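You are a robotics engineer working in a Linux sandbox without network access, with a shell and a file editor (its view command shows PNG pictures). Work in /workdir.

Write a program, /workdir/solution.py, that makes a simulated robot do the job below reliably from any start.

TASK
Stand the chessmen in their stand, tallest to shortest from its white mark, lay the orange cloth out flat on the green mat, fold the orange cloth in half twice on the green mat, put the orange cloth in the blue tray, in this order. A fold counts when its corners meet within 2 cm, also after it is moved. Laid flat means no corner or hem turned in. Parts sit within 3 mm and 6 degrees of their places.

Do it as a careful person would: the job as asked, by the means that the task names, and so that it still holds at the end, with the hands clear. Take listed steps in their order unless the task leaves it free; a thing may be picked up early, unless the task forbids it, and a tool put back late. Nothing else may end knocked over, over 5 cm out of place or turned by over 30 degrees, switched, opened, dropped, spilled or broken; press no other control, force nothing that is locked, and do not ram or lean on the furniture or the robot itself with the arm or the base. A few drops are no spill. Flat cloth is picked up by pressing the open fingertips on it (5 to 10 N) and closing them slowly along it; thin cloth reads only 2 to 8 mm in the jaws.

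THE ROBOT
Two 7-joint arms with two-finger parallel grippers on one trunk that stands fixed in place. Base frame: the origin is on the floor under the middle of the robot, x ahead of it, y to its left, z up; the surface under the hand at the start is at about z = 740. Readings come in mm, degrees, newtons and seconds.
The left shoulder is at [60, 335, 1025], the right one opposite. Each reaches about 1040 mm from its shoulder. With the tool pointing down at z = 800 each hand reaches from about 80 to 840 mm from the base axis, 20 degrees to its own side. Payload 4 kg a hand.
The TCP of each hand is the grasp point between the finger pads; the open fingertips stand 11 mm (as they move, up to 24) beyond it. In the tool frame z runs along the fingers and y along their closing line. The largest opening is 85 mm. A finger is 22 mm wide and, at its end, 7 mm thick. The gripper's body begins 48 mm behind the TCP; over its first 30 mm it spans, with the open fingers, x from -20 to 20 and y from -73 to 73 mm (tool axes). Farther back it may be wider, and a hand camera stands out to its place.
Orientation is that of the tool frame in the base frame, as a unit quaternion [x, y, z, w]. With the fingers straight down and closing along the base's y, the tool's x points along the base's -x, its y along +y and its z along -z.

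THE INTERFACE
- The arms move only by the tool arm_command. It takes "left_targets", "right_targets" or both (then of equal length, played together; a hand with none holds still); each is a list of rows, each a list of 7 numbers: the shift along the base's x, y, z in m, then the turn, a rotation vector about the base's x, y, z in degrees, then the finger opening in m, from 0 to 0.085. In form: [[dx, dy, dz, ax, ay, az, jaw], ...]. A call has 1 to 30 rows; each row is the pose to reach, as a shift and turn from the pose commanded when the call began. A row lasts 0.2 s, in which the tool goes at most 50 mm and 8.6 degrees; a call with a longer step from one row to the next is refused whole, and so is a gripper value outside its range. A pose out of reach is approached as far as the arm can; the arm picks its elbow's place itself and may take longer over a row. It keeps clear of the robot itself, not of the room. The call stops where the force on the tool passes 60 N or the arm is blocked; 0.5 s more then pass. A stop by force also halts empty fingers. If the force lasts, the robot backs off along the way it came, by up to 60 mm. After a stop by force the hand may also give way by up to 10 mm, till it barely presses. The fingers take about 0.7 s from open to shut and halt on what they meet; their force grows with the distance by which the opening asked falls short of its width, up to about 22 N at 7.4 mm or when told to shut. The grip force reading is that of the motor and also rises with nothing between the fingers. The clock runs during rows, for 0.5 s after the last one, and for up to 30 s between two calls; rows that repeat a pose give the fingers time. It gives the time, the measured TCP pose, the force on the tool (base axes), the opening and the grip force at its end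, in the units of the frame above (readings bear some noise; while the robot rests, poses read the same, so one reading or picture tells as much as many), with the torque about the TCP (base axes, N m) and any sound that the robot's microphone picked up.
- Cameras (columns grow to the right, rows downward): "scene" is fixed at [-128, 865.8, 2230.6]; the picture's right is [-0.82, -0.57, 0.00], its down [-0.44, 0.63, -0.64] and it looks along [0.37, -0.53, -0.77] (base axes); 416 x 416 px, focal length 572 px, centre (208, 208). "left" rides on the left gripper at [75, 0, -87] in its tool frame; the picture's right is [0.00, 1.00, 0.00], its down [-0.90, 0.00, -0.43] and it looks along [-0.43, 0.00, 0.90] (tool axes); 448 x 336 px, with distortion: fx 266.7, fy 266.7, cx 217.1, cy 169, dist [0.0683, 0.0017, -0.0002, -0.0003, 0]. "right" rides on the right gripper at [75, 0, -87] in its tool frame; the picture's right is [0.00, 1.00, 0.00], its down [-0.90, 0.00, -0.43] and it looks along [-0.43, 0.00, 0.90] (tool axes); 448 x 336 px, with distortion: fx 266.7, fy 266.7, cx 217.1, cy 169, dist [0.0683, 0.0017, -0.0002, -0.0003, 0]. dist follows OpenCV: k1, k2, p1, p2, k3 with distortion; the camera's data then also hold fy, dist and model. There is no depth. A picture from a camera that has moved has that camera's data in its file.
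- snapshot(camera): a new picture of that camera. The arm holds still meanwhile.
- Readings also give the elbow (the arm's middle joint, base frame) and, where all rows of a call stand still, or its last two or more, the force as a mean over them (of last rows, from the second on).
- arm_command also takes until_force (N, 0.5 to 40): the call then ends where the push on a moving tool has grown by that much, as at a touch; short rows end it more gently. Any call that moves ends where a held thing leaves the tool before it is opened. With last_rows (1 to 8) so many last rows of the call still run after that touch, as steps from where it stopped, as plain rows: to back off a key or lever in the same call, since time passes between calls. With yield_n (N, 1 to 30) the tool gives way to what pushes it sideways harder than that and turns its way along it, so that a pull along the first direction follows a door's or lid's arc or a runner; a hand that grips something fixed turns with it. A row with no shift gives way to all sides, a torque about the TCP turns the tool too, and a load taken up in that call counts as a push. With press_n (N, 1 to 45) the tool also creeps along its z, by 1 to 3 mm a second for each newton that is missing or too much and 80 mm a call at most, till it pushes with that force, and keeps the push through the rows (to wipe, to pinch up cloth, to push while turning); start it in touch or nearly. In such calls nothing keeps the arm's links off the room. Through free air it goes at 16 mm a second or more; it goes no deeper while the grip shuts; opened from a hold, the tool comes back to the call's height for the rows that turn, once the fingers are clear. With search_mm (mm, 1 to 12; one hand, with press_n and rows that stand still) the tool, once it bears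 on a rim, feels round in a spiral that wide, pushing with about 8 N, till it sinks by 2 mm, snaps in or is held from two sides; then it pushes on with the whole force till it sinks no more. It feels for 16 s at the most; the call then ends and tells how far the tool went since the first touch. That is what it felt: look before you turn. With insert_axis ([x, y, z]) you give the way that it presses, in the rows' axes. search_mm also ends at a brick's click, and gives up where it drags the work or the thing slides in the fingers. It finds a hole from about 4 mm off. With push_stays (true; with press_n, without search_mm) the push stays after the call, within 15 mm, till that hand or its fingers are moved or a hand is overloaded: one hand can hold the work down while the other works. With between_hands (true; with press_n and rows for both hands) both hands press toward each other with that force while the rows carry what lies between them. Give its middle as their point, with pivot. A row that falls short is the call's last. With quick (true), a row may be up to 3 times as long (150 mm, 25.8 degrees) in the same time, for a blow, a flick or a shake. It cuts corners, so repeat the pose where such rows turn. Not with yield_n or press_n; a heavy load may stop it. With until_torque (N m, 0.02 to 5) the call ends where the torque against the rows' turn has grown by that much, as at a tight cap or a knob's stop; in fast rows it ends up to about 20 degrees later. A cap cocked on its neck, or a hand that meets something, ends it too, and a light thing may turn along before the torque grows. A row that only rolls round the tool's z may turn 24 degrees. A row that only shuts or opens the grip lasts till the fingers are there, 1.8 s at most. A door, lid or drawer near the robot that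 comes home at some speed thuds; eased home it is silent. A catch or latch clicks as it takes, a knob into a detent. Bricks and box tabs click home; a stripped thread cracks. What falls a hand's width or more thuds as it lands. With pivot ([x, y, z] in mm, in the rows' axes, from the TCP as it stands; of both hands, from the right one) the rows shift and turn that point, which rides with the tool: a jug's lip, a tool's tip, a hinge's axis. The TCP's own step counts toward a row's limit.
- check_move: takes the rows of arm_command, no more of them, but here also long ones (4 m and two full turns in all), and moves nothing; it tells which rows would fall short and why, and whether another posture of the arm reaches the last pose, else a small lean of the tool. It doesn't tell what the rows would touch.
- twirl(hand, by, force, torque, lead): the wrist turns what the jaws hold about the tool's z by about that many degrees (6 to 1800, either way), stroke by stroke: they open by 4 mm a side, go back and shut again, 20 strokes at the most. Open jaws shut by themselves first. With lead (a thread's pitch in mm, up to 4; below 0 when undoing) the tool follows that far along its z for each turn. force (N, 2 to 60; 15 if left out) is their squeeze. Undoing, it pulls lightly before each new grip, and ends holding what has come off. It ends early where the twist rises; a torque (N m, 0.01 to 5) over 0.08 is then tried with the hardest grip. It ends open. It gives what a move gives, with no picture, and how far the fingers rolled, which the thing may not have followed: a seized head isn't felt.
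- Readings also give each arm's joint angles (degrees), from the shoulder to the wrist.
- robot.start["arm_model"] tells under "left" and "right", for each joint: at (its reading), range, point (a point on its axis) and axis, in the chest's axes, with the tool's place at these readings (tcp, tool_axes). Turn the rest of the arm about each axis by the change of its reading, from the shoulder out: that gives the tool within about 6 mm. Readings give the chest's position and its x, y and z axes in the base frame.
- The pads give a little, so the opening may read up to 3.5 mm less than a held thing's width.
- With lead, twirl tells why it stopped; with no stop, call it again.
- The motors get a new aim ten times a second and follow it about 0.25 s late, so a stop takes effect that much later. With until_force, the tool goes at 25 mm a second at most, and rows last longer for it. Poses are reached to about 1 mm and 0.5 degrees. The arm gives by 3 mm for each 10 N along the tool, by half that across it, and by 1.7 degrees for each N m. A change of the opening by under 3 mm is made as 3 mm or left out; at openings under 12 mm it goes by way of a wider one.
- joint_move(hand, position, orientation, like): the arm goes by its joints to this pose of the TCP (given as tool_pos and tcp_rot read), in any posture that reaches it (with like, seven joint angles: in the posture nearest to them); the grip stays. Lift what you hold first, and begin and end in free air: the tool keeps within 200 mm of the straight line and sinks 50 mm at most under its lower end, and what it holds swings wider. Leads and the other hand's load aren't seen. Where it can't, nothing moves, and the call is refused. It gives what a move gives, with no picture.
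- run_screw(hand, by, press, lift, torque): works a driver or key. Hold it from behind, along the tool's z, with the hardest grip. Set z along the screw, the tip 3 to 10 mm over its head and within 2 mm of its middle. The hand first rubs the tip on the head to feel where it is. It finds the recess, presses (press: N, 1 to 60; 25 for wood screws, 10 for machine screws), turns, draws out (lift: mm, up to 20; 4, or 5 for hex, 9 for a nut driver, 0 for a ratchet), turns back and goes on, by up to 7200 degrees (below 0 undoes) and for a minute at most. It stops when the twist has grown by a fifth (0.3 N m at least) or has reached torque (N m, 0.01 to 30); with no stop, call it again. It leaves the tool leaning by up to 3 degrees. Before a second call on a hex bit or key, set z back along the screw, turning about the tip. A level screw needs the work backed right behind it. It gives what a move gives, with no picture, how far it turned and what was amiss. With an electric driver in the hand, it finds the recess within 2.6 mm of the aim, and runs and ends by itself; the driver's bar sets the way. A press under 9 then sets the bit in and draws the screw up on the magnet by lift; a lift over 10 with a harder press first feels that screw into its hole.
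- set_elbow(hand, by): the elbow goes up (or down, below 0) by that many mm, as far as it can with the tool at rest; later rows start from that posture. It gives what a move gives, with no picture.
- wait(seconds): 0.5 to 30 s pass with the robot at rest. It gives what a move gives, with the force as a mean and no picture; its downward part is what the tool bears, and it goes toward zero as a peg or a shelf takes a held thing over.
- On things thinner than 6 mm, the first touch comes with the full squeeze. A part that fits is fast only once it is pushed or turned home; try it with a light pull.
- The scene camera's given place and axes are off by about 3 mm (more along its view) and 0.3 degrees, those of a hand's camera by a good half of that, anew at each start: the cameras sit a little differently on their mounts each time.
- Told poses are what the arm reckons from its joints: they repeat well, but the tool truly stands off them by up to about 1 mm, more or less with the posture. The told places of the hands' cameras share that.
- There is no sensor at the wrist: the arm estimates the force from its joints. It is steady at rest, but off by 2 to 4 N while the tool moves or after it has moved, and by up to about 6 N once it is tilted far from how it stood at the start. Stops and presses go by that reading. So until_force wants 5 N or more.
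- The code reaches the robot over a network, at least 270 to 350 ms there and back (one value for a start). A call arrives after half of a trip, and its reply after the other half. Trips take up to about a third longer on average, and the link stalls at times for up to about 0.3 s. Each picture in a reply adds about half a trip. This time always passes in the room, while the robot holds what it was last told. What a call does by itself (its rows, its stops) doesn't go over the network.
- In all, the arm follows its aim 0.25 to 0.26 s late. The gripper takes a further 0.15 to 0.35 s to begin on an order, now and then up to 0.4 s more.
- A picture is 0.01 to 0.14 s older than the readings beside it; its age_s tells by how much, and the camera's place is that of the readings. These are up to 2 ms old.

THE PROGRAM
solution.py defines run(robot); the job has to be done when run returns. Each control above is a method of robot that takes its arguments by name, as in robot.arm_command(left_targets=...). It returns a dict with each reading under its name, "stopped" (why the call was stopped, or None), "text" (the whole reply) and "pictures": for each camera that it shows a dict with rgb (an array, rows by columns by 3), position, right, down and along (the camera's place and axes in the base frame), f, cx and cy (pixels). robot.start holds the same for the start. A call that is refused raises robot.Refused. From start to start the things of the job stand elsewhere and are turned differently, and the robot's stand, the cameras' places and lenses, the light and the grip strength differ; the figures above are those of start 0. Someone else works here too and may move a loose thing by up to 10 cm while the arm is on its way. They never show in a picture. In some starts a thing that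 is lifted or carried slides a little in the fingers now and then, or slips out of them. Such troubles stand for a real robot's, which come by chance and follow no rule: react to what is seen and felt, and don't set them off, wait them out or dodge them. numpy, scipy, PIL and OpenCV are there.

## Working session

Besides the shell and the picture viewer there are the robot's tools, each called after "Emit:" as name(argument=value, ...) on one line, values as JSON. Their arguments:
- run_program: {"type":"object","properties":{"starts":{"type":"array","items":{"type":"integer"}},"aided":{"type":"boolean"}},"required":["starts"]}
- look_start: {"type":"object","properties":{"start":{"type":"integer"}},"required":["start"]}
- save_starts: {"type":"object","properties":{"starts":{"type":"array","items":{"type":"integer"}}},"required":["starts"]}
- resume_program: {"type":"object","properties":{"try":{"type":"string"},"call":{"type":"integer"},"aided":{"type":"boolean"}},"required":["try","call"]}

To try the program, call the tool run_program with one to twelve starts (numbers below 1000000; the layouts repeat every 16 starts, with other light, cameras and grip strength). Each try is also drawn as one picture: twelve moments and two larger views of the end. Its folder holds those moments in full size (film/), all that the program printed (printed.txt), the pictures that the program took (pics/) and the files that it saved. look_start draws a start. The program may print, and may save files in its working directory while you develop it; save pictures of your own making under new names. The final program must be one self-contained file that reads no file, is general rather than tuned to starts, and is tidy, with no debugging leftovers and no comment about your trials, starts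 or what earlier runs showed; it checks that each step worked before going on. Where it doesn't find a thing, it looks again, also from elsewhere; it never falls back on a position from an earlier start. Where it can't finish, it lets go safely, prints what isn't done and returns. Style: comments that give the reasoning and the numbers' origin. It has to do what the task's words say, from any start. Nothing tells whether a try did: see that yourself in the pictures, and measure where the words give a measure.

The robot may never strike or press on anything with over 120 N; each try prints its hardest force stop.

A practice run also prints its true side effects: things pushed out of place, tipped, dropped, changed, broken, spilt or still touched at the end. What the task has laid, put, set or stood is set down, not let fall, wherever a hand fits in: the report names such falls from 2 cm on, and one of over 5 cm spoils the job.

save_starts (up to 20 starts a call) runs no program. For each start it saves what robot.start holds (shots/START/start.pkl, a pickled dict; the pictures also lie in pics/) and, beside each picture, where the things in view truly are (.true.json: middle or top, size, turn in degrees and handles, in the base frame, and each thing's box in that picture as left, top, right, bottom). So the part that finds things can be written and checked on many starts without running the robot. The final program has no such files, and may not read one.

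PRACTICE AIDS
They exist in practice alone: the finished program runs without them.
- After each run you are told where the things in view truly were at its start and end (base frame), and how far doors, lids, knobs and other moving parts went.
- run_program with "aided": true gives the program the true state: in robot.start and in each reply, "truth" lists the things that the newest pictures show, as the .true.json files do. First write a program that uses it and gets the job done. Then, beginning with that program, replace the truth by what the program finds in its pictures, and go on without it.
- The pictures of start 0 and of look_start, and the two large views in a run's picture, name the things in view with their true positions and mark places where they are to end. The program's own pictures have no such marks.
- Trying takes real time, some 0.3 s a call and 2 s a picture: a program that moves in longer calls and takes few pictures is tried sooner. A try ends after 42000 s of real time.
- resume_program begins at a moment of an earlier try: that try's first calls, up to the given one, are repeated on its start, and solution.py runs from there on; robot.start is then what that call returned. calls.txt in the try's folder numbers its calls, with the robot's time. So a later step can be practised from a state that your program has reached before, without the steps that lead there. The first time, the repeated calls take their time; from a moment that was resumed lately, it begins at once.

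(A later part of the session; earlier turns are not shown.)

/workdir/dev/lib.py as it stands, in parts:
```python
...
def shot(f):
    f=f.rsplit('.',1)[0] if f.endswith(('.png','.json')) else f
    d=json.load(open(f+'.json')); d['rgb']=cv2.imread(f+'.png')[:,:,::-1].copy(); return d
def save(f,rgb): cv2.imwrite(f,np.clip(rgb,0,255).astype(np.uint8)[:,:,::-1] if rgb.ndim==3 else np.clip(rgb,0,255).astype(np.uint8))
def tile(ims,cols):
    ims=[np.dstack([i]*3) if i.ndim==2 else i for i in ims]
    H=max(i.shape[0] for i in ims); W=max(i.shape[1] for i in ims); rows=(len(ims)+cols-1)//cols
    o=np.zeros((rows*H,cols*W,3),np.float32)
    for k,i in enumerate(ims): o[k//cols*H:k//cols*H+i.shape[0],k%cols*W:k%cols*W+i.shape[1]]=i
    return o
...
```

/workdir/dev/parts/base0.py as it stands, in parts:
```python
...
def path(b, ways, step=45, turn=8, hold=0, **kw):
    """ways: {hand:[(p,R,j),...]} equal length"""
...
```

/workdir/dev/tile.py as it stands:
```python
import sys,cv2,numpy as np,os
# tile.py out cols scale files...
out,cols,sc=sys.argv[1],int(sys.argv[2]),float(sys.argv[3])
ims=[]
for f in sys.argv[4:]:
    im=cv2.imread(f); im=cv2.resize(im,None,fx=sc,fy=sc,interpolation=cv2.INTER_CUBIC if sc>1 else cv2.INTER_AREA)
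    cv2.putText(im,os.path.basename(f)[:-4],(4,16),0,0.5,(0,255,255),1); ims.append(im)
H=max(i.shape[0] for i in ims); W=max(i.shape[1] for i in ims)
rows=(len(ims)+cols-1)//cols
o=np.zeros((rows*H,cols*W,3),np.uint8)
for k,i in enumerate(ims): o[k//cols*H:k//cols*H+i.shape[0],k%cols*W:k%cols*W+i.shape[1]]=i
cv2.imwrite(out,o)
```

```bash
cd /workdir && cat runs/029_start25/log.txt | cut -c1-260 | head -90; ls runs/029_start25 runs/029_start25/film
```

```text
[-41.00 9.40 -47.30 100.80 7.30 73.10 131.90] [-41.60 9.80 -48.00 100.60 7.50 73.30 131.70] 18.90
soles [[342. 308. 740.] [388. 264. 740.] [384. 498. 740.] [438. 276. 740.] [430. 340. 740.] [486. 268. 740.] [726. 314. 740.] [724. 344. 740.]]
votes [[0. -134.8 -1390.4 -1165.4 -2209.4] [-1719.9 -1516.9 0. -419.3 -765.4] [-116.5 0. -370.6 -291.1 -622.3] [-1356.2 -1040.9 -301.8 0. -1240.1] [-3560.1 -2908.7 -1185.8 -1773.9 0. ] [-1569.3 -1430.4 -576.9 -825.4 0. ]] [0.93 0.89 0.87 0.92 0.85 0.87]
row [[king [337.8 308.2 740. ]] [queen [384. 498. 740.]] [bishop [387. 266.5 740. ]] [rook [435. 277.2 740. ]] [pawn [429.5 339.6 740. ]] [pawn [486.9 264.9 740. ]]]
hover king t59 [338. 309. 870.8] w34.1 [338.2 308.5] 0.90 91.50 | [[[566. 415. 750.] -94.00] [[338. 311. 780.] 0]]
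closed king t63 [338.1 307.8 805.8] w17.2 | [[[566. 415. 750.] -94.00] [[338. 311. 780.] 1]]
lifted king t64 [337.8 308.1 913.7] w17.2 | [[[566. 415. 750.] -94.00] [[338. 311. 888.] 1]]
above king t67 [572.4 516.6 913.9] w17.2 [566.4 412. ] 266.00 0.26 | [[[566. 415. 750.] -94.00] [[573. 520. 888.] 1]]
over king t69 [573.8 515.9 850.9] w17.2 [566.4 412.2] 266.10 0.33 [573.9 516. 785.1] 0.93 | [[[566. 415. 750.] -94.00] [[574. 519. 825.] 1]]
down king t74 [573.7 517.1 817.9] w17.2 -7.90 | [[[566. 415. 750.] -94.00] [[574. 520. 792.] 1]]
hover queen t79 [383.4 497.8 871. ] w33.7 [384.5 497.5] 0.92 88.71 | [[[566. 415. 750.] -94.00] [[385. 500. 775.] 0]]
closed queen t83 [384.8 497.3 801.9] w18.0 | [[[566. 415. 750.] -94.00] [[385. 500. 775.] 0]]
lifted queen t85 [384.3 497.6 910.8] w18.0 | [[[566. 415. 750.] -94.00] [[384. 500. 884.] 0]]
above queen t87 [571.6 475.1 908.6] w18.0 [566. 412.] 265.90 0.29 | [[[566. 415. 750.] -94.00] [[571. 478. 882.] 0]]
over queen t89 [569.9 474. 846.8] w18.0 [566. 412.4] 265.90 0.35 [569.8 473.6 784.9] 0.92 | [[[566. 415. 750.] -94.00] [[570. 477. 820.] 0]]
down queen t94 [570.3 475.7 813.8] w18.0 -8.10 | [[[566. 415. 750.] -94.00] [[571. 478. 787.] 0]]
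hover bishop t100 [386.3 266.2 870.2] w34.3 [386.5 267. ] 0.86 55.17 | [[[566. 415. 750.] -94.00] [[388. 269. 770.] 0]]
closed bishop t104 [386.9 267.6 791.6] w16.7 | [[[566. 415. 750.] -94.00] [[388. 269. 770.] 0]]
LOOK AGAIN stopped in row 3 (left hand): the held thing left the tool; the commanded pose is now the measured one brass t105 [386.7 267.4 900.2] w0.0 | [[[566. 415. 750.] -94.00] [[574. 520. 792.] 0] [[571. 478. 787.] 0] [[422. 241. 752.] 86] [[436. 280. 765.]
 > stopped in row 3 (left hand): the held thing left the tool; the commanded pose is now the measured one
soles [[430. 340. 740. ] [484. 268. 740. ] [438. 278. 740. ] [424. 226. 740. ] [418. 254. 740. ] [582. 554. 740. ] [724. 344. 740. ] [572.3 516.9 752. ] [569.3 475. 752. ] [566.3 433.1 752. ]]
votes [[-2354.9 -2300.8 -930.3 -1264.5 0. ] [-2193.2 -2067.3 -702.5 -1115.7 0. ] [-1205.9 -868.7 -258.6 0. -1110.4] [-1212.8 -1162.9 -412. -568.8 0. ] [0. -23. -1302. -1053.3 -2183.4] [-436. 0. -837.8 -617.7 -1852.1]] [0.86 0.90 0.93 0.65 0.91 0.94]
row [[king [571.9 518.1 752. ]] [queen [568.1 475.8 752. ]] [bishop [423.1 253.9 740. ]] [rook [435.5 277.6 740. ]] [pawn [430.2 339.8 740. ]] [pawn [487.2 265.4 740. ]]]
hover bishop t156 [423.3 252.4 870.5] w34.1 [417.6 254.1] 0.55 64.41 | [[[566. 415. 750.] -94.00] [[424. 241. 752.] 86]]
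LOOK AGAIN the bishop isn't where it was brass t156 [423.3 252.4 870.5] w34.1 | [[[566. 415. 750.] -94.00] [[574. 520. 792.] 0] [[571. 478. 787.] 0] [[424. 241. 752.] 86] [[436. 280. 765.] 0] [[430. 342. 761.] 0] [[488. 267. 761.] 0]]
soles [[428. 340. 740. ] [486. 266. 740. ] [436. 280. 740. ] [426. 224. 740. ] [416. 254. 740. ] [588. 556. 740. ] [572.1 516.7 752. ] [569.1 474.8 752. ] [566.1 432.9 752. ]]
votes [[-2177.9 -2112.6 -889. -1206.1 0. ] [-2186.1 -2071.7 -729.5 -1146.6 0. ] [-1186.6 -854.1 -247.7 0. -1083.7] [0. -22.2 -1216.3 -1002.2 -2081.8] [-515.2 0. -1368.6 -950.9 -2588.1]] [0.86 0.91 0.92 0.88 0.94]
row [[king [573.4 517.9 752. ]] [queen [568.4 475.8 752. ]] None [rook [435.4 277.6 740. ]] [pawn [430. 339.8 740. ]] [pawn [487.1 265.6 740. ]]]
hover rook t206 [435. 277.4 870.7] w34.1 [436.9 277.9] 0.87 118.31 | [[[566. 415. 750.] -94.00] [[436. 280. 765.] 0]]
closed rook t210 [436.9 278.5 791.8] w18.7 | [[[566. 415. 750.] -94.00] [[436. 280. 765.] 0]]
lifted rook t212 [436.7 279.4 899.8] w18.7 | [[[566. 415. 750.] -94.00] [[436. 281. 873.] 0]]
above rook t215 [563.8 390.3 899.9] w18.7 [566.2 412. ] 265.80 0.30 | [[[566. 415. 750.] -94.00] [[564. 392. 873.] 0]]
over rook t217 [563.6 390.6 836.8] w18.7 [566.2 412.2] 265.90 0.35 [563.6 389. 785. ] 0.95 | [[[566. 415. 750.] -94.00] [[564. 392. 810.] 0]]
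down rook t222 [564.9 392.6 804. ] w18.7 -7.80 | [[[566. 415. 750.] -94.00] [[565. 394. 777.] 1]]
hover pawn t227 [430.2 339.6 870.7] w34.1 [430. 339.8] 0.87 87.74 | [[[566. 415. 750.] -94.00] [[430. 342. 761.] 0] [[488. 267. 761.] 0]]
closed pawn t231 [429.6 339.6 785.9] w16.7 | [[[566. 415. 750.] -94.00] [[430. 342. 761.] 0] [[488. 267. 761.] 0]]
lifted pawn t234 [430.4 340.5 893.6] w16.7 | [[[566. 415. 750.] -94.00] [[430. 343. 869.] 0] [[488. 267. 761.] 0]]
above pawn t235 [562.4 348.7 894. ] w16.7 [566. 412.4] 265.90 0.30 | [[[566. 415. 750.] -94.00] [[562. 352. 869.] 0] [[488. 267. 761.] 0]]
over pawn t237 [560.6 350. 830.6] w16.7 [566. 412.4] 266.10 0.36 [561.4 348.3 784.7] 0.90 | [[[566. 415. 750.] -94.00] [[561. 352. 805.] 0] [[488. 267. 761.] 0]]
down pawn t242 [560.8 351.2 805.7] w16.7 -0.20 | [[[566. 415. 750.] -94.00] [[561. 354. 781.] 1] [[488. 267. 761.] 0]]
searched pawn t248 [562.2 350.9 797.5] w16.7 -8.40 | [[[566. 415. 750.] -94.00] [[562. 353. 773.] 4] [[488. 267. 761.] 0]]
 > the left tool went since the first touch: [1.1, 0.1, -8.1]
 > stopped in row 3 (left hand): it sank and bears again, or is held from two sides; the commanded pose is now the measured one
hover pawn t252 [487.1 265.7 870.4] w33.7 [487.9 264.9] 0.88 87.77 | [[[566. 415. 750.] -94.00] [[561. 352. 773.] 0] [[488. 267. 761.] 0]]
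closed pawn t257 [487.4 264.8 785.9] w16.7 | [[[566. 415. 750.] -94.00] [[561. 352. 773.] 0] [[487. 267. 761.] 0]]
lifted pawn t258 [487.5 265. 894.5] w16.7 | [[[566. 415. 750.] -94.00] [[561. 352. 773.] 0] [[488. 267. 870.] 0]]
above pawn t260 [558.6 307.8 892.8] w16.7 [565.6 412.6] 265.80 0.29 | [[[566. 415. 750.] -94.00] [[561. 352. 773.] 0] [[559. 310. 869.] 0]]
over pawn t263 [557.9 307.4 831.5] w16.7 [565.4 412.6] 265.80 0.35 [557.8 305.4 785.6] 0.90 | [[[566. 415. 750.] -94.00] [[561. 352. 773.] 0] [[558. 309. 807.] 0]]
down pawn t267 [557.7 309.4 805.5] w16.7 -0.40 | [[[566. 415. 750.] -94.00] [[561. 352. 773.] 0] [[558. 312. 781.] 1]]
searched pawn t280 [559.6 303.6 795. ] w16.7 -10.90 | [[[566. 415. 750.] -94.00] [[561. 353. 773.] 0] [[559. 307. 775.] 15]]
 > the left tool went since the first touch: [1.4, -5.5, -10.5]
 > stopped in row 3 (left hand): it sank and bears again, or is held from two sides; the commanded pose is now the measured one
soles [[428. 224. 740. ] [576. 560. 740. ] [418. 260. 740. ] [728. 316. 740. ] [728. 252. 740. ] [726. 346. 740. ] [572.3 517.7 752. ] [569.1 475.8 752. ] [566. 433.9 752. ] [562.8 392.1 752. ] [559.7 350.2 752. ] [556.5 308.3 752. ]]
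votes [[-1322.8 -1225.9 -416.7 -689.3 0. ] [-1544.8 -1485.7 -480.7 -793.7 0. ] [0. -13.9 -1293.3 -1051.1 -2246.2] [-449.4 0. -1280. -867.2 -2512. ] [-2033.2 -1570.5 -292.6 0. -954.6] [-4186.3 -3140.4 -1215.3 -1684.6 0. ] [-3434.5 -3046.5 -808.1 -1075.2 0. ]] [
row [[king [572.1 518.5 752. ]] [queen [568. 476.4 752. ]] [bishop [417.2 260.8 740. ]] [rook [561.8 392.9 752. ]] [pawn [560.7 352.1 752. ]] [pawn [559.5 305.3 752. ]]]
hover bishop t327 [416.9 261.3 871. ] w34.1 [418.2 250.5] 0.63 90.26 | [[[566. 415. 750.] -94.00] [[424. 241. 752.] 86]]
closed bishop t332 [418.1 249.8 791.6] w0.0 | [[[566. 415. 750.] -94.00] [[424. 241. 752.] 86]]
LOOK AGAIN the bishop isn't in the fingers brass t332 [418.1 249.8 791.6] w0.0 | [[[566. 415. 750.] -94.00] [[574. 520. 792.] 0] [[570. 478. 787.] 0] [[424. 241. 752.] 86] [[564. 395. 777.] 0] [[561. 353. 773.] 0] [[559. 307. 775.] 15]]
soles [[428. 224. 740. ] [418. 258. 740. ] [574. 550. 740. ] [572.1 518.1 752. ] [569. 476.2 752. ] [565.9 434.3 752. ] [562.9 392.5 752. ] [559.8 350.6 752. ] [556.7 308.7 752. ]]
votes [[-1320.3 -1215.2 -416.9 -690.6 0. ] [-1501.7 -1450.6 -470.9 -769.3 0. ] [0. -8.2 -1296.6 -1088.2 -2186.1] [-456.5 0. -945.2 -684.6 -2117. ] [-2208.3 -1774.1 -290. 0. -888.6] [-4153.4 -3189.8 -1222. -1725.9 0. ] [-3234.4 -2926.2 -803.5 -1049.7 0. ]] [0.7
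row [[king [571.8 518.5 752. ]] [queen [568. 476.9 752. ]] [bishop [417.5 259.5 740. ]] [rook [561.9 393.1 752. ]] [pawn [560.8 351.9 752. ]] [pawn [559.8 305.3 752. ]]]
hover bishop t373 [417.7 259.5 870.9] w33.7 [418. 250.5] 0.63 90.07 | [[[566. 415. 750.] -94.00] [[424. 241. 752.] 86]]
closed bishop t378 [417.8 251. 791.9] w0.0 | [[[566. 415. 750.] -94.00] [[424. 241. 752.] 86]]
LOOK AGAIN the bishop isn't in the fingers brass t378 [417.8 251. 791.9] w0.0 | [[[566. 415. 750.] -94.00] [[574. 520. 792.] 0] [[570. 478. 787.] 0] [[424. 241. 752.] 86] [[564. 395. 777.] 0] [[561. 353. 773.] 0] [[559. 307. 775.] 15]]
soles [[414. 256. 740. ] [426. 224. 740. ] [572.3 517.9 752. ] [569.1 476. 752. ] [566. 434.1 752. ] [562.8 392.3 752. ] [559.7 350.4 752. ] [556.5 308.5 752. ]]
votes [[-1513.9 -1456.3 -474.9 -774.1 0. ] [-1320.9 -1237.3 -422.3 -696.3 0. ] [0. -10.3 -885.9 -767.1 -1498. ] [-421.6 0. -1021.6 -723.7 -2183.1] [-2305.7 -1543.9 -292. 0. -956.2] [-4163.7 -3159.5 -1215.8 -1654.5 0. ] [-3419.8 -3031.4 -806. -1084.8 0. ]] [0.7
row [[king [573. 519.4 752. ]] [queen [568. 476.5 752. ]] [bishop [417. 258.8 740. ]] [rook [561.8 392.9 752. ]] [pawn [560.7 352.1 752. ]] [pawn [559.5 305.6 752. ]]]
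hover bishop t417 [417.2 258.1 871.5] w33.7 [418. 250.] 0.62 89.94 | [[[566. 415. 750.] -94.00] [[424. 241. 752.] 86]]
closed bishop t422 [418.3 250.7 792. ] w0.0 | [[[566. 415. 750.] -94.00] [[424. 241. 752.] 86]]
LOOK AGAIN the bishop isn't in the fingers brass t422 [418.3 250.7 792. ] w0.0 | [[[566. 415. 750.] -94.00] [[574. 520. 792.] 0] [[570. 478. 787.] 0] [[424. 241. 752.] 86] [[564. 395. 777.] 0] [[561. 353. 773.] 0] [[559. 307. 775.] 15]]
soles [[426. 224. 740. ] [418. 256. 740. ] [584. 560. 740. ] [734. 316. 740. ] [571.7 517.9 752. ] [568.6 476. 752. ] [565.5 434.1 752. ] [562.5 392.3 752. ] [559.4 350.4 752. ] [556.3 308.5 752. ]]
votes [[-1324.5 -1225.7 -417.5 -691.3 0. ] [-1515.2 -1461.1 -471.7 -770.8 0. ] [0. -4.1 -1331.6 -1051.9 -2172.1] [-465.4 0. -955.5 -683.7 -2100.6] [-2249.8 -1780.9 -284.1 0. -872.6] [-4145.7 -2896.7 -1205.4 -1612.4 0. ] [-3058.8 -3188.3 -796.6 -1058.2 0. ]] [0
row [[king [571.9 518.7 752. ]] [queen [568. 476.8 752. ]] [bishop [417.6 258.8 740. ]] [rook [561.8 393. 752. ]] [pawn [560.5 352. 752. ]] [pawn [559.7 305.7 752. ]]]
hover bishop t467 [417.9 260.5 870.2] w34.1 [418.1 250.2] 0.63 89.96 | [[[566. 415. 750.] -94.00] [[424. 241. 752.] 86]]
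closed bishop t471 [417.6 250.4 791.5] w0.0 | [[[566. 415. 750.] -94.00] [[424. 241. 752.] 86]]
LOOK AGAIN the bishop isn't in the fingers brass t471 [417.6 250.4 791.5] w0.0 | [[[566. 415. 750.] -94.00] [[574. 520. 792.] 0] [[570. 478. 787.] 0] [[424. 241. 752.] 86] [[564. 395. 777.] 0] [[561. 353. 773.] 0] [[559. 307. 775.] 15]]
soles [[428. 226. 740. ] [572. 558. 740. ] [418. 260. 740. ] [734. 310. 740. ] [732. 340. 740. ] [572.1 517.7 752. ] [569. 475.8 752. ] [565.9 433.9 752. ] [562.9 392.1 752. ] [559.8 350.2 752. ] [556.7 308.3 752. ]]
votes [[-1323. -1226.7 -417.3 -690.4 0. ] [-1544.8 -1493.1 -474.9 -785.8 0. ] [0. -22.5 -1280.4 -1080.8 -2212.8] [-443.6 0. -1085.9 -723. -2323.6] [-2324.5 -1583. -306.1 0. -979.1] [-4165.1 -3152.8 -1225.9 -1727.6 0. ] [-3084.9 -3003. -807.7 -1050.6 0. ]] [0.7
row [[king [572.1 518.6 752. ]] [queen [568. 476.8 752. ]] [bishop [416.8 260.8 740. ]] [rook [561.9 393.1 752. ]] [pawn [560.4 351.9 752. ]] [pawn [559.7 305.7 752. ]]]
hover bishop t517 [417.1 261.3 870.4] w33.7 [418.2 250.2] 0.64 90.24 | [[[566. 415. 750.] -94.00] [[424. 241. 752.] 86]]
closed bishop t522 [417.9 249.9 792.3] w0.0 | [[[566. 415. 750.] -94.00] [[424. 241. 752.] 86]]
LOOK AGAIN the bishop isn't in the fingers brass t522 [417.9 249.9 792.3] w0.0 | [[[566. 415. 750.] -94.00] [[574. 520. 792.] 0] [[570. 478. 787.] 0] [[424. 241. 752.] 86] [[564. 395. 777.] 0] [[561. 353. 773.] 0] [[559. 307. 775.] 15]]
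runs/029_start25:
calls.txt
film
film.png
log.txt
pics
printed.txt
solution.py

runs/029_start25/film:
00_0s.png
01_37s.png
02_64s.png
03_89s.png
04_117s.png
05_146s.png
06_174s.png
07_217s.png
08_280s.png
09_352s.png
10_442s.png
11_525s.png
```

```bash
cd /workdir && cat dev/parts/dbg.py dev/parts/exp1.py; sed -n 1,166p dev/parts/base0.py; cat dev/last.sh; cat shots/0/*left*.true.json | head -c 2500
```

```text
import time, pickle
T0=time.time()
def things(rep,name): return [t for t in rep.get('truth',[]) if name in t['name']]
def tcloth(a):
    t=things(a.read,'cloth'); return t[0] if t else None
def tcorners(a): return np.array(tcloth(a)['own_corners'])
def show(a,tag,*hands):
    r=a.read; c=tcloth(a); s=f"{tag} t{r['clock']:.0f} "
    for h in hands: s+=f"{h[0]} {[round(v) for v in r[h+'_tool_pos']]} F{r[h+'_wrist_force']} w{r[h+'_width']}/{r[h+'_finger_force']} "
    if c: s+=f"| {[[round(v) for v in k] for k in c['own_corners']]} top{c['top_z']:.0f} {c['lies_open']}"
    print(s.replace(', ',','))
    for l in r['text'].split('\n'):
        if not l.startswith(('left_','right_','chest','clock','taken')) and 'joints allow' not in l: print('    >',l[:170])
def snap(a,h):
    r=a.robot.snapshot(camera=h); a.read['truth']=r.get('truth',[]); return r['pictures'][h]
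def sweep(a,G,op=45,out=8,z=744,press=10,n=3):
    """G: hand -> (edge point, inward, Pose)"""
    a.follow({h:[P.but(jaw=op).with_tips(e+u*(op/2-out),z+60)] for h,(e,u,P) in G.items()}); show(a,'above',*G)
    a.follow({h:[P.but(jaw=op).with_tips(e+u*(op/2-out),z+2)] for h,(e,u,P) in G.items()},step=20)
    a.shift({h:[(0,0,0,op)]*3 for h in G},press_n=press); show(a,'touch',*G)
    js=list(np.linspace(op,0,n+1)[1:])+[0,0,0,0]
    a.shift({h:[(*(u*(op-j)/2),tip_length(j)-tip_length(op),j) for j in js] for h,(e,u,P) in G.items()}); show(a,'closed',*G)
    return {h:a.pose(h).tips[:2] for h in G}
import math, time, pickle
import numpy as np, cv2
from scipy.spatial.transform import Rotation as Rot

DOWN = np.diag([-1.0, 1.0, -1.0])
def rz(d): return Rot.from_euler('z', d, degrees=True).as_matrix()
def ry(d): return Rot.from_euler('y', d, degrees=True).as_matrix()
def rx(d): return Rot.from_euler('x', d, degrees=True).as_matrix()
def down(yaw=0, pitch=0): return rz(yaw) @ ry(pitch) @ DOWN

class Bot:
    def __init__(s, robot):
        s.r = robot; s.last = robot.start
        s.jaw = {h: min(85, robot.start[h+'_width']) for h in ('left','right')}
    def pos(s,h): return np.array(s.last[h+'_tool_pos'],float)
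    def rot(s,h): return Rot.from_quat(s.last[h+'_tcp_rot']).as_matrix()
    def take(s,rep):
        d=dict(s.last); d.update(rep); s.last=d; return rep
    def go(s, goals, step=45, turn=8, hold=0, **kw):
        n=1; info={}
        for h,(p,R,j) in goals.items():
            p0,R0=s.pos(h),s.rot(h)
            d=np.zeros(3) if p is None else np.array(p,float)-p0
            w=np.zeros(3) if R is None else Rot.from_matrix(R@R0.T).as_rotvec(degrees=True)
            if j is not None: s.jaw[h]=j
            info[h]=(d,w)
            n=max(n,math.ceil(np.linalg.norm(d)/step),math.ceil(np.linalg.norm(w)/turn))
        done=0
        while done<n:
            k=min(30-hold,n-done)
            rows={h+'_targets':[list(d*i/n/1000)+list(w*i/n)+[s.jaw[h]/1000] for i in list(range(1,k+1))+[k]*hold] for h,(d,w) in info.items()}
            rep=s.take(s.r.arm_command(**rows,**kw)); done+=k
            if rep['stopped']: print('stopped',rep['stopped']); break
        return rep
    def move(s,h,p=None,R=None,j=None,**kw): return s.go({h:(p,R,j)},**kw)
    def snap(s,c): return s.take(s.r.snapshot(camera=c))['pictures'][c]
    def aim(s,h,target,dist,yaw=0,elev=90):
        # camera looks at target from dist, elev degrees above the level
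        R=down(yaw, (elev-64.5))
        along=R@np.array([-0.43,0,0.903]); cam=np.array(target)-along*dist
        return cam-R@np.array([75,0,-87.]),R
def things(rep,name): return [t for t in rep.get('truth',{}).get('things',rep.get('truth',[])) if name in t['name']] if isinstance(rep.get('truth'),dict) else [t for t in rep.get('truth',[]) if name in t['name']]
def cloth(rep):
    t=things(rep,'cloth'); return t[0] if t else None
def show(b,tag,h='right'):
    r=b.last; c=cloth(r)
    print(tag,'t',r['clock'],h,r[h+'_tool_pos'],'F',r[h+'_wrist_force'],'w',r[h+'_width'],r[h+'_finger_force'],'stop',r['stopped'],'| cloth',c and (c['own_corners'],c['top_z'],c['lies_open']),'real %.0f'%(time.time()-T0))
    for l in r['text'].split('\n'):
        if not l.startswith(('left_','right_','chest','clock','taken')) and 'joints allow' not in l: print('    >',l)
T0=time.time()
def path(b, ways, step=45, turn=8, hold=0, **kw):
    """ways: {hand:[(p,R,j),...]} equal length"""
    hs=list(ways); cur={h:(b.pos(h),b.rot(h),b.jaw[h]) for h in hs}; seq={h:[] for h in hs}
    for k in range(len(ways[hs[0]])):
        n=1; seg={}
        for h in hs:
            p,R,j=ways[h][k]; p0,R0,j0=cur[h]
            p=p0 if p is None else np.array(p,float); R=R0 if R is None else R; j=j0 if j is None else j
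            w=Rot.from_matrix(R@R0.T).as_rotvec(degrees=True)
            n=max(n,math.ceil(np.linalg.norm(p-p0)/step),math.ceil(np.linalg.norm(w)/turn)); seg[h]=(p0,R0,p,w,j); cur[h]=(p,R,j)
        for h in hs:
            p0,R0,p,w,j=seg[h]
            seq[h]+=[(p0+(p-p0)*i/n,Rot.from_rotvec(w*i/n,degrees=True).as_matrix()@R0,j) for i in range(1,n+1)]
    for h in hs: seq[h]+=[seq[h][-1]]*hold; b.jaw[h]=cur[h][2]
    for i in range(0,len(seq[hs[0]]),30):
        rows={h+'_targets':[list((p-b.pos(h))/1000)+list(Rot.from_matrix(R@b.rot(h).T).as_rotvec(degrees=True))+[j/1000] for p,R,j in seq[h][i:i+30]] for h in hs}
        rep=b.take(b.r.arm_command(**rows,**kw))
        if rep['stopped']: print('stopped',rep['stopped']); break
    return rep
def corners(b): return np.array(cloth(b.last)['own_corners'])
def yaw_for(h,ang):
    # closing line at angle ang (deg, base) -> yaw in the hand's range
    y=(ang-90)%180
    return y if h=='left' else (y-180 if y>0 else 0)
def pinch(b,goals,z=744,op=36,press=7):
    path(b,{h:[([p[0],p[1],z+70],down(y),op)] for h,(p,y) in goals.items()})
    path(b,{h:[([p[0],p[1],z+25],down(y),op)] for h,(p,y) in goals.items()},step=20)
    for h in goals:
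        b.take(b.r.arm_command(**{h+'_targets':[[0,0,0,0,0,0,j/1000] for j in [op,op,op]+list(np.linspace(op,0,7)[1:])+[0,0]]},press_n=press)); b.jaw[h]=0
        show(b,'pinch',h)
def ang(v): return math.degrees(math.atan2(v[1],v[0]))
def unit(v): v=np.array(v,float); return v/np.linalg.norm(v)
def both(b,pts,g,y0=-80,**kw):
    return path(b,{'left':[([x,y0+g/2,z],down(a),None) for x,z,a in pts],'right':[([x,y0-g/2,z],down(-a),None) for x,z,a in pts]},**kw)
def pinch2(b,goals,z=744,op=30,press=7):
    path(b,{h:[([p[0],p[1],z+70],down(y),op)] for h,(p,y) in goals.items()})
    path(b,{h:[([p[0],p[1],z+23],down(y),op)] for h,(p,y) in goals.items()},step=20)
    b.take(b.r.arm_command(**{h+'_targets':[[0,0,0,0,0,0,j/1000] for j in [op,op,op]+list(np.linspace(op,0,4)[1:])+[0,0]] for h in goals},press_n=press))
    for h in goals: b.jaw[h]=0; show(b,'pinch',h)
def dart(c,i,inset=24):
    d=unit(unit(c[(i+1)%4,:2]-c[i,:2])+unit(c[(i-1)%4,:2]-c[i,:2]))
    return c[i,:2]+d*inset, (ang(d))%360-180
def rowsj(b,h,js,**kw):
    t=b.last['clock']; r=b.take(b.r.arm_command(**{h+'_targets':[[0,0,0,0,0,0,j/1000] for j in js]},**kw)); b.jaw[h]=js[-1]
    print('   jaw',js[-1],'dt %.1f'%(r['clock']-t),'z',r[h+'_tool_pos'][2],'F',r[h+'_wrist_force'],'w',r[h+'_width'],r[h+'_finger_force'],r['stopped'])
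def tipz(op): return 24-60+math.sqrt(60**2-(op/2-5)**2)
def pinch3(b,goals,z=744,op=50,press=7,n=1,approach=True):
    if approach: path(b,{h:[([p[0],p[1],z+70],down(y),op)] for h,(p,y) in goals.items()})
    path(b,{h:[([p[0],p[1],z+tipz(op)+1],down(y),op)] for h,(p,y) in goals.items()},step=20)
    t=b.last['clock']
    b.take(b.r.arm_command(**{h+'_targets':[[0,0,0,0,0,0,op/1000]]*3 for h in goals},press_n=press))
    for h in goals: print('   touch',b.pos(h)[2],b.last[h+'_wrist_force'])
    js=list(np.linspace(op,0,n+1)[1:])+[0,0,0,0]
    b.take(b.r.arm_command(**{h+'_targets':[[0,0,(tipz(j)-tipz(op))/1000,0,0,0,j/1000] for j in js] for h in goals}))
    for h in goals:
        b.jaw[h]=0; r=b.last; print('   closed dt %.1f'%(r['clock']-t),'z',r[h+'_tool_pos'][2],'F',r[h+'_wrist_force'],'w',r[h+'_width'],r[h+'_finger_force'],r['stopped'])
def spread(b,goals,z=744,op=20,press=4):
    # goals: hand:(p,yaw,delta)
    path(b,{h:[([p[0],p[1],z+70],down(y),op)] for h,(p,y,d) in goals.items()})
    path(b,{h:[([p[0],p[1],z+tipz(op)+1],down(y),op)] for h,(p,y,d) in goals.items()},step=20)
    fr=[0,0,0,.2,.4,.6,.8,1,1]
    b.take(b.r.arm_command(**{h+'_targets':[[d[0]*f/1000,d[1]*f/1000,0,0,0,0,op/1000] for f in fr] for h,(p,y,d) in goals.items()},press_n=press))
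    for h in goals: show(b,'spread',h)
    path(b,{h:[(b.pos(h)+[0,0,60],None,op)] for h in goals}); show(b,'up')
def park(b):
    path(b,{'left':[([430,-70,1070],down(0),85)],'right':[([450,-380,1000],down(0),85)]}); b.snap('left'); show(b,'park')
def fold1(b,ins=15,side=22,op=50,end=18,tilt=0,zend=774,back=0,rel=40,mode='x'):
    b.snap('left'); c=corners(b)
    G={};T={}
    for h,i,j,k,s in(('left',1,0,2,1),('right',2,3,1,-1)):
        u=unit(c[j,:2]-c[i,:2]); v=unit(c[k,:2]-c[i,:2])
        G[h]=(c[i,:2]+u*ins+v*side,{'x':90*s,'dart':45*s,'y':0}[mode]); T[h]=c[j,:2]-u*end+v*side
    path(b,{h:[([p[0],p[1],900],down(y),op)] for h,(p,y) in G.items()})
    pinch3(b,G,op=op); show(b,'p'); b.snap('left')
    ways={h:[] for h in G}
    for h,(p,y) in G.items():
        for f,z,t in((0.05,790,0),(0.4,885,0.3),(0.6,885,0.6),(0.93,795,1),(1,zend,1)):
            q=p+(T[h]-p)*f; Rt=ry(-tilt*t)
            tip=np.array([q[0],q[1],z-24]); R=Rt@down(y)
            ways[h].append((tip-R[:,2]*24+[0,0,11*math.sin(math.radians(tilt*t))],R,0))
    path(b,ways,step=25,hold=1); show(b,'over'); b.snap('left')
    path(b,{h:[(None,None,rel)] for h in G},hold=1); show(b,'open'); b.snap('left')
    path(b,{h:[(b.pos(h)+[-back,0,15],None,rel),(b.pos(h)+[-back,0,100],None,rel)] for h in G},step=20)
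    park(b); c=corners(b); print('miss',c[1]-c[0],c[2]-c[3])
def sweep(b,h,edge,u,yaw,op=55,out=10,tilt=2,z=744,press=7,n=4,share=1.0,base=None):
    """edge: point on the edge, u: unit inward."""
    u3=np.r_[u,0]; p=edge+u*(op/2-out)
    R=Rot.from_rotvec(np.cross(u3,[0,0,1])*tilt,degrees=True).as_matrix()@down(yaw)
    tip=np.r_[p,z]
    path(b,{h:[(tip-R[:,2]*tipz(op)+[0,0,70],R,op)]})
    path(b,{h:[(tip-R[:,2]*tipz(op)+[0,0,2.5],R,op)]},step=20)
    b.take(b.r.arm_command(**{h+'_targets':[[0,0,0,0,0,0,op/1000]]*3},press_n=press))
    print('   touch',b.pos(h),b.last[h+'_wrist_force'],b.last[h+'_wrist_torque']); b.snap(h)
    js=list(np.linspace(op,0,n+1)[1:])+[0,0,0,0]
    b.take(b.r.arm_command(**{h+'_targets':[list(u*(op-j)/2000*share)+[(tipz(j)-tipz(op))/1000,0,0,0,j/1000] for j in js]})); b.jaw[h]=0
    show(b,'closed',h); b.snap(h)
def frame(u,cam,lean=0,tilt=0):
    """closing line along u (inward), camera toward cam; wrist leans to the camera side by lean; outer finger lower by tilt"""
    x=np.r_[cam,0]; z=np.array([0,0,-1.]); R=np.c_[x,np.cross(z,x),z]
    R=R@ry(-lean)
    return Rot.from_rotvec(np.cross(np.r_[u,0],[0,0,1])*tilt,degrees=True).as_matrix()@R
def tcp_for(p,z,R,op):
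    # lowest fingertip edge at height z, fingertips' middle over p
    t=np.r_[p,z]-R[:,2]*tipz(op); t[2]+=11*abs(R[2,0]); return t
def sweep2(b,G,op=45,out=8,z=744,press=7,n=3,snap=True):
    P={h:e+u*(op/2-out) for h,(e,u,R) in G.items()}
    path(b,{h:[(tcp_for(P[h],z+70,R,op),R,op)] for h,(e,u,R) in G.items()}); show(b,'above',list(G)[0])
    path(b,{h:[(tcp_for(P[h],z+2.5,R,op),R,op)] for h,(e,u,R) in G.items()},step=20)
    b.take(b.r.arm_command(**{h+'_targets':[[0,0,0,0,0,0,op/1000]]*3 for h in G},press_n=press))
    for h in G: print('   touch',b.pos(h),b.last[h+'_wrist_force'])
    js=list(np.linspace(op,0,n+1)[1:])+[0,0,0,0]
    b.take(b.r.arm_command(**{h+'_targets':[list(u*(op-j)/2000)+[(tipz(j)-tipz(op))/1000,0,0,0,j/1000] for j in js] for h,(e,u,R) in G.items()}))
    for h in G:
        b.jaw[h]=0; show(b,'closed',h)
        if snap: b.snap(h)
    return {h:e+u*(op-out) for h,(e,u,R) in G.items()}
#!/bin/bash
# last.sh n cols scale [run]
r=${4:-$(ls -d runs/* | tail -1)}
python3 dev/tile.py dev/v.png ${2:-4} ${3:-1} $(ls $r/pics/*.png | tail -n $1)
echo $r; tail -n 3 $r/calls.txt | tr '\n' ';'cat: 'shots/0/*left*.true.json': No such file or directory
```

```bash
cd /workdir && ls shots/0 shots/0/* | head -30; f=$(find shots/0 pics -name "*scene*.true.json" | head -1); python3 -c "
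import json,sys
d=json.load(open('$f'))
for t in (d if isinstance(d,list) else d.get('things',d)): print(t)
" | cut -c1-420
```

```text
shots/0/start.pkl

shots/0:
pics
start.pkl

shots/0/pics:
000_left.json
000_left.png
000_left.true.json
000_right.json
000_right.png
000_right.true.json
000_scene.json
000_scene.png
000_scene.true.json
{'name': 'walnut display stand', 'centre': [554.0, 265.0, 750.0], 'size': [260.0, 52.0, 20.0], 'yaw': -87.0, 'tilt': 0, 'foot_top_z': [740.0, 760.0], 'box': [100, 263, 167, 339]}
{'name': 'brass king', 'centre': [433.0, 175.0, 780.0], 'size': [20.0, 20.0, 80.0], 'yaw': -81.0, 'tilt': 0, 'foot_top_z': [740.0, 820.0], 'box': [182, 285, 189, 303]}
{'name': 'brass queen', 'centre': [381.0, 147.0, 775.0], 'size': [20.0, 20.0, 69.0], 'yaw': 129.0, 'tilt': 0, 'foot_top_z': [740.0, 809.0], 'box': [202, 288, 208, 304]}
{'name': 'brass bishop', 'centre': [622.0, 198.0, 770.0], 'size': [20.0, 20.0, 60.0], 'yaw': -60.0, 'tilt': 0, 'foot_top_z': [740.0, 800.0], 'box': [128, 264, 135, 278]}
{'name': 'brass rook', 'centre': [492.0, 254.0, 765.0], 'size': [20.0, 20.0, 50.0], 'yaw': 3.0, 'tilt': 0, 'foot_top_z': [740.0, 790.0], 'box': [149, 298, 157, 312]}
{'name': 'brass pawn', 'centre': [489.0, 160.0, 761.0], 'size': [20.0, 20.0, 42.0], 'yaw': -56.0, 'tilt': 0, 'foot_top_z': [740.0, 782.0], 'box': [170, 279, 177, 290]}
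{'name': 'brass pawn', 'centre': [449.0, 334.0, 761.0], 'size': [20.0, 20.0, 42.0], 'yaw': 17.0, 'tilt': 0, 'foot_top_z': [740.0, 782.0], 'box': [144, 329, 151, 340]}
{'name': 'orange cloth', 'centre': [748.0, -397.0, 759.0], 'corners': [[652.0, -370.0, 759.0], [669.0, -449.0, 754.0], [879.0, -420.0, 741.0], [846.0, -327.0, 771.0]], 'top_z': 802.0, 'own_corners': [[668.0, -360.0, 741.0], [669.0, -449.0, 754.0], [839.0, -386.0, 751.0], [753.0, -307.0, 746.0]], 'lies_open': 0.31, 'box': [206, 129, 232, 163]}
{'name': 'green mat', 'top': [512.0, -80.0, 744.0], 'size': [356.0, 356.0], 'yaw': 90.0}
{'name': 'blue tray', 'top': [482.0, -406.0, 744.0], 'size': [188.0, 188.0], 'yaw': 93.0}
{'name': 'blue tray', 'centre': [482.0, -406.0, 752.0], 'size': [200.0, 200.0, 25.0], 'yaw': -87.0, 'tilt': 0, 'foot_top_z': [740.0, 765.0], 'box': [234, 145, 308, 204]}
{'name': 'chessmen leaflet', 'centre': [786.0, 220.0, 873.0], 'size': [420.0, 193.0, 265.0], 'yaw': -90.0, 'tilt': 0, 'foot_top_z': [740.0, 1005.0], 'box': [2, 150, 152, 318]}
```

View /workdir/runs/029_start25/film.png

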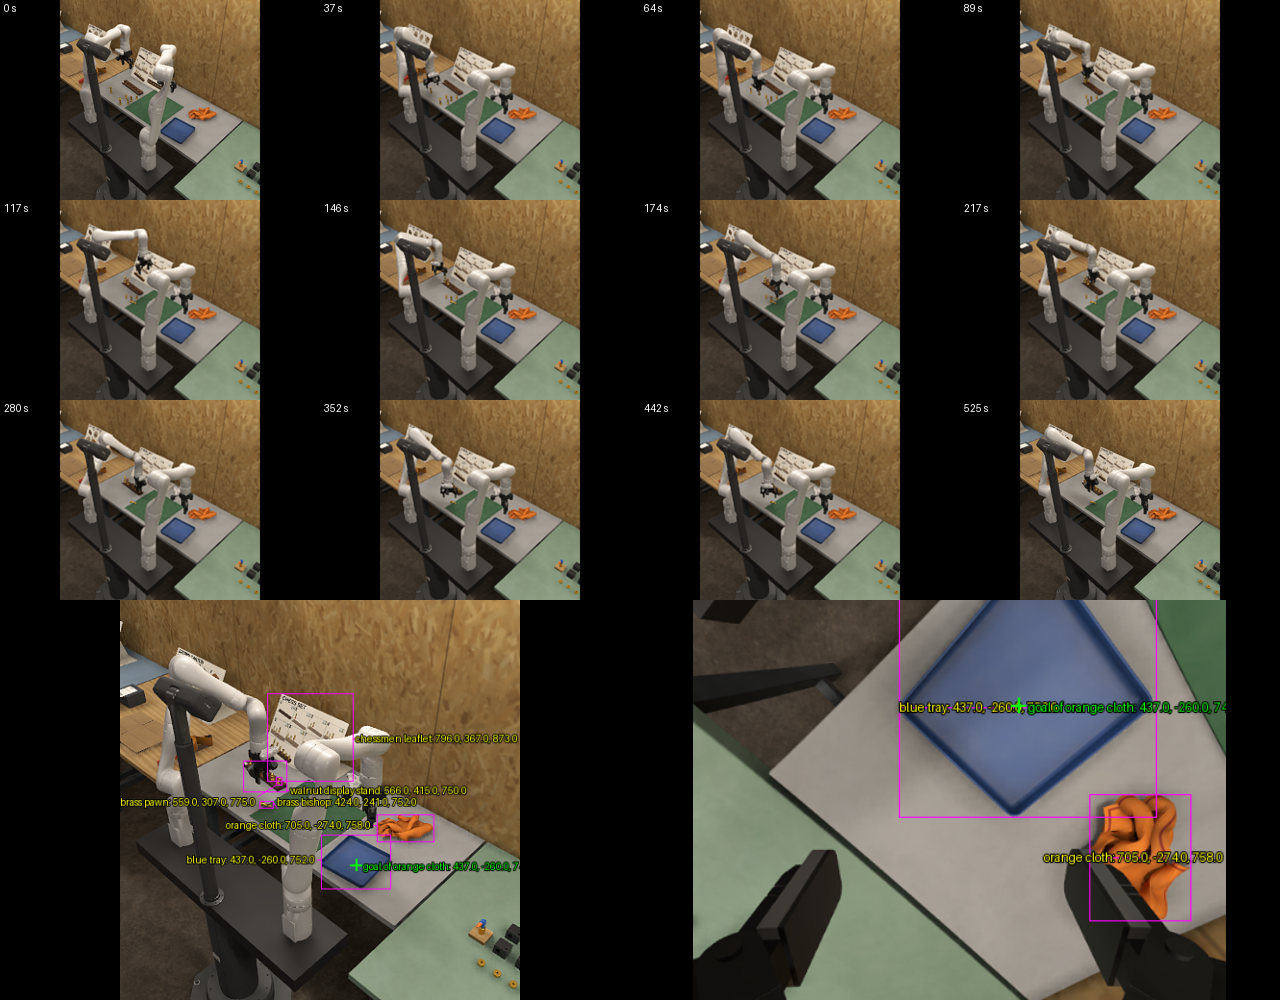

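```bash
cd /workdir && grep -n "snapshot" runs/029_start24/calls.txt | head -40 | tr '\n' ';' | cut -c1-900; ls runs/029_start24/pics | head -70 | tr '\n' ' '; grep -E "^(over|down|searched)" runs/029_start24/log.txt | cut -c1-230
```

```text
4:4 6.2 s snapshot;6:6 8.4 s snapshot;8:8 11.7 s snapshot;10:10 14.1 s snapshot;12:12 18.1 s snapshot;14:14 20.7 s snapshot;16:16 25.2 s snapshot;18:18 28.0 s snapshot;20:20 30.5 s snapshot;22:22 32.7 s snapshot;24:24 36.1 s snapshot;29:29 44.1 s snapshot;31:31 46.2 s snapshot;38:38 73.9 s snapshot;43:43 81.7 s snapshot;45:45 83.8 s snapshot;52:52 110.6 s snapshot;57:57 118.2 s snapshot;59:59 120.3 s snapshot;66:66 143.4 s snapshot;71:71 151.3 s snapshot;73:73 153.4 s snapshot;80:80 170.6 s snapshot;85:85 178.0 s snapshot;87:87 180.1 s snapshot;94:94 196.0 s snapshot;99:99 204.3 s snapshot;101:101 206.4 s snapshot;108:108 222.9 s snapshot;110:110 226.0 s snapshot;112:112 230.2 s snapshot;114:114 232.7 s snapshot;116:116 236.8 s snapshot;118:118 238.4 s snapshot;120:120 240.0 s snapshot;122:122 241.8 s snapshot;124:124 243.5 s snapshot;126:126 245.3 s snapshot;128:128 249.7 s snapshot;132
000_left.json 000_left.png 000_right.json 000_right.png 000_scene.json 000_scene.png 005_left.json 005_left.png 007_left.json 007_left.png 010_left.json 010_left.png 012_left.json 012_left.png 015_left.json 015_left.png 017_left.json 017_left.png 020_left.json 020_left.png 022_left.json 022_left.png 025_left.json 025_left.png 027_left.json 027_left.png 030_left.json 030_left.png 036_left.json 036_left.png 038_left.json 038_left.png 048_left.json 048_left.png 054_left.json 054_left.png 056_left.json 056_left.png 065_left.json 065_left.png 071_left.json 071_left.png 074_left.json 074_left.png 082_left.json 082_left.png 088_left.json 088_left.png 090_left.json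 090_left.png 099_left.json 099_left.png 105_left.json 105_left.png 107_left.json 107_left.png 116_left.json 116_left.png 121_left.json 121_left.png 124_left.json 124_left.png 132_left.json 132_left.png 134_left.json 134_left.png 136_left.json 136_left.png 139_left.json 139_left.png over king t46 [565. 455.1 850.9] w17.2 [563.2 351. ] 269.00 0.27 [563.5 454.5 785. ] 0.84 | [[[565. 350. 750.] -91.00] [[565. 457. 825.] 1]]
down king t50 [567.8 456.4 825.3] w17.2 -0.60 | [[[565. 350. 750.] -91.00] [[568. 459. 800.] 0]]
searched king t68 [565.6 452.4 823.5] w17.2 -2.40 | [[[564. 351. 750.] -91.00] [[566. 456. 800.] 3]]
over queen t84 [562.5 413.8 847.8] w18.4 [562. 351.] 268.60 0.28 [562.5 413.1 785.5] 0.91 | [[[564. 351. 750.] -91.00] [[564. 415. 821.] 2]]
down queen t88 [564.2 414.3 821.7] w18.4 -0.60 | [[[564. 351. 750.] -91.00] [[565. 416. 795.] 1]]
searched queen t105 [567.9 409.1 818. ] w18.0 -4.30 | [[[563. 352. 750.] -91.00] [[568. 413. 795.] 5]]
over bishop t120 [561. 372.1 837.5] w16.8 [561.2 351.6] 269.00 0.27 [559.7 370.6 785.5] 0.90 | [[[563. 352. 750.] -91.00] [[561. 373. 816.] 1]]
down bishop t124 [563.3 374.5 811.5] w16.8 -0.50 | [[[563. 352. 750.] -91.00] [[564. 376. 790.] 0]]
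searched bishop t138 [562.8 369.7 800.1] w16.4 -11.90 | [[[564. 352. 750.] -91.00] [[563. 371. 782.] 3]]
over rook t153 [559.7 331. 836.6] w18.8 [561. 351.6] 269.10 0.27 [558.3 329.9 784.9] 0.87 | [[[564. 352. 750.] -91.00] [[560. 333. 810.] 0]]
down rook t158 [563. 331.8 811.3] w18.8 -0.40 | [[[564. 352. 750.] -91.00] [[563. 333. 785.] 0]]
searched rook t166 [560.9 327.8 802.7] w18.4 -9.00 | [[[562. 352. 750.] -91.00] [[561. 330. 777.] 2]]
over pawn t180 [558.3 288.6 830.5] w16.8 [560. 351.4] 268.60 0.28 [557.3 287.8 784.8] 0.90 | [[[562. 352. 750.] -91.00] [[559. 290. 806.] 0] [[467. 489. 761.] 0]]
down pawn t184 [559.6 288.7 805.2] w16.8 -0.50 | [[[562. 352. 750.] -91.00] [[560. 291. 781.] 3] [[467. 489. 761.] 0]]
searched pawn t190 [560.6 285.5 797.2] w16.8 -8.50 | [[[562. 352. 750.] -91.00] [[561. 288. 773.] 3] [[467. 489. 761.] 0]]
over pawn t206 [557.3 246.6 831.5] w16.8 [559.4 351.2] 268.80 0.29 [555.8 245.9 785.5] 0.89 | [[[562. 352. 750.] -91.00] [[561. 289. 773.] 0] [[558. 248. 806.] 0]]
down pawn t211 [559.2 247.2 805.7] w16.8 -0.30 | [[[562. 352. 750.] -91.00] [[561. 289. 773.] 0] [[559. 249. 781.] 2]]
searched pawn t217 [558.4 243.9 797.8] w16.8 -8.20 | [[[562. 351. 750.] -92.00] [[561. 289. 773.] 0] [[559. 246. 773.] 2]]
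```

```bash
cd /workdir && cat > /tmp/z.py <<'E'
import sys; sys.path.insert(0,'dev')
from lib import *
ims=[]
for r,ns in (('029_start24',['038','056','074','090','107']),):
    for n in ns:
        s=shot(f'runs/{r}/pics/{n}_left'); ims.append(cv2.resize(s['rgb'][110:260,172:262],None,fx=3.2,fy=3.2,interpolation=cv2.INTER_CUBIC))
import os
for r in ('029_start25','029_start26'):
    calls=[l.split() for l in open(f'runs/{r}/calls.txt')]
    fs=sorted(glob.glob(f'runs/{r}/pics/*_left.json'))
    k=0
    for f in fs:
        d=json.load(open(f))
        if d['position'][2]<942 and k<5:
            k+=1; s=shot(f); ims.append(cv2.resize(s['rgb'][110:260,172:262],None,fx=3.2,fy=3.2,interpolation=cv2.INTER_CUBIC))
save('dev/v.png',tile(ims[:10],5))
E
python3 /tmp/z.py
```

```text
(no output)
```

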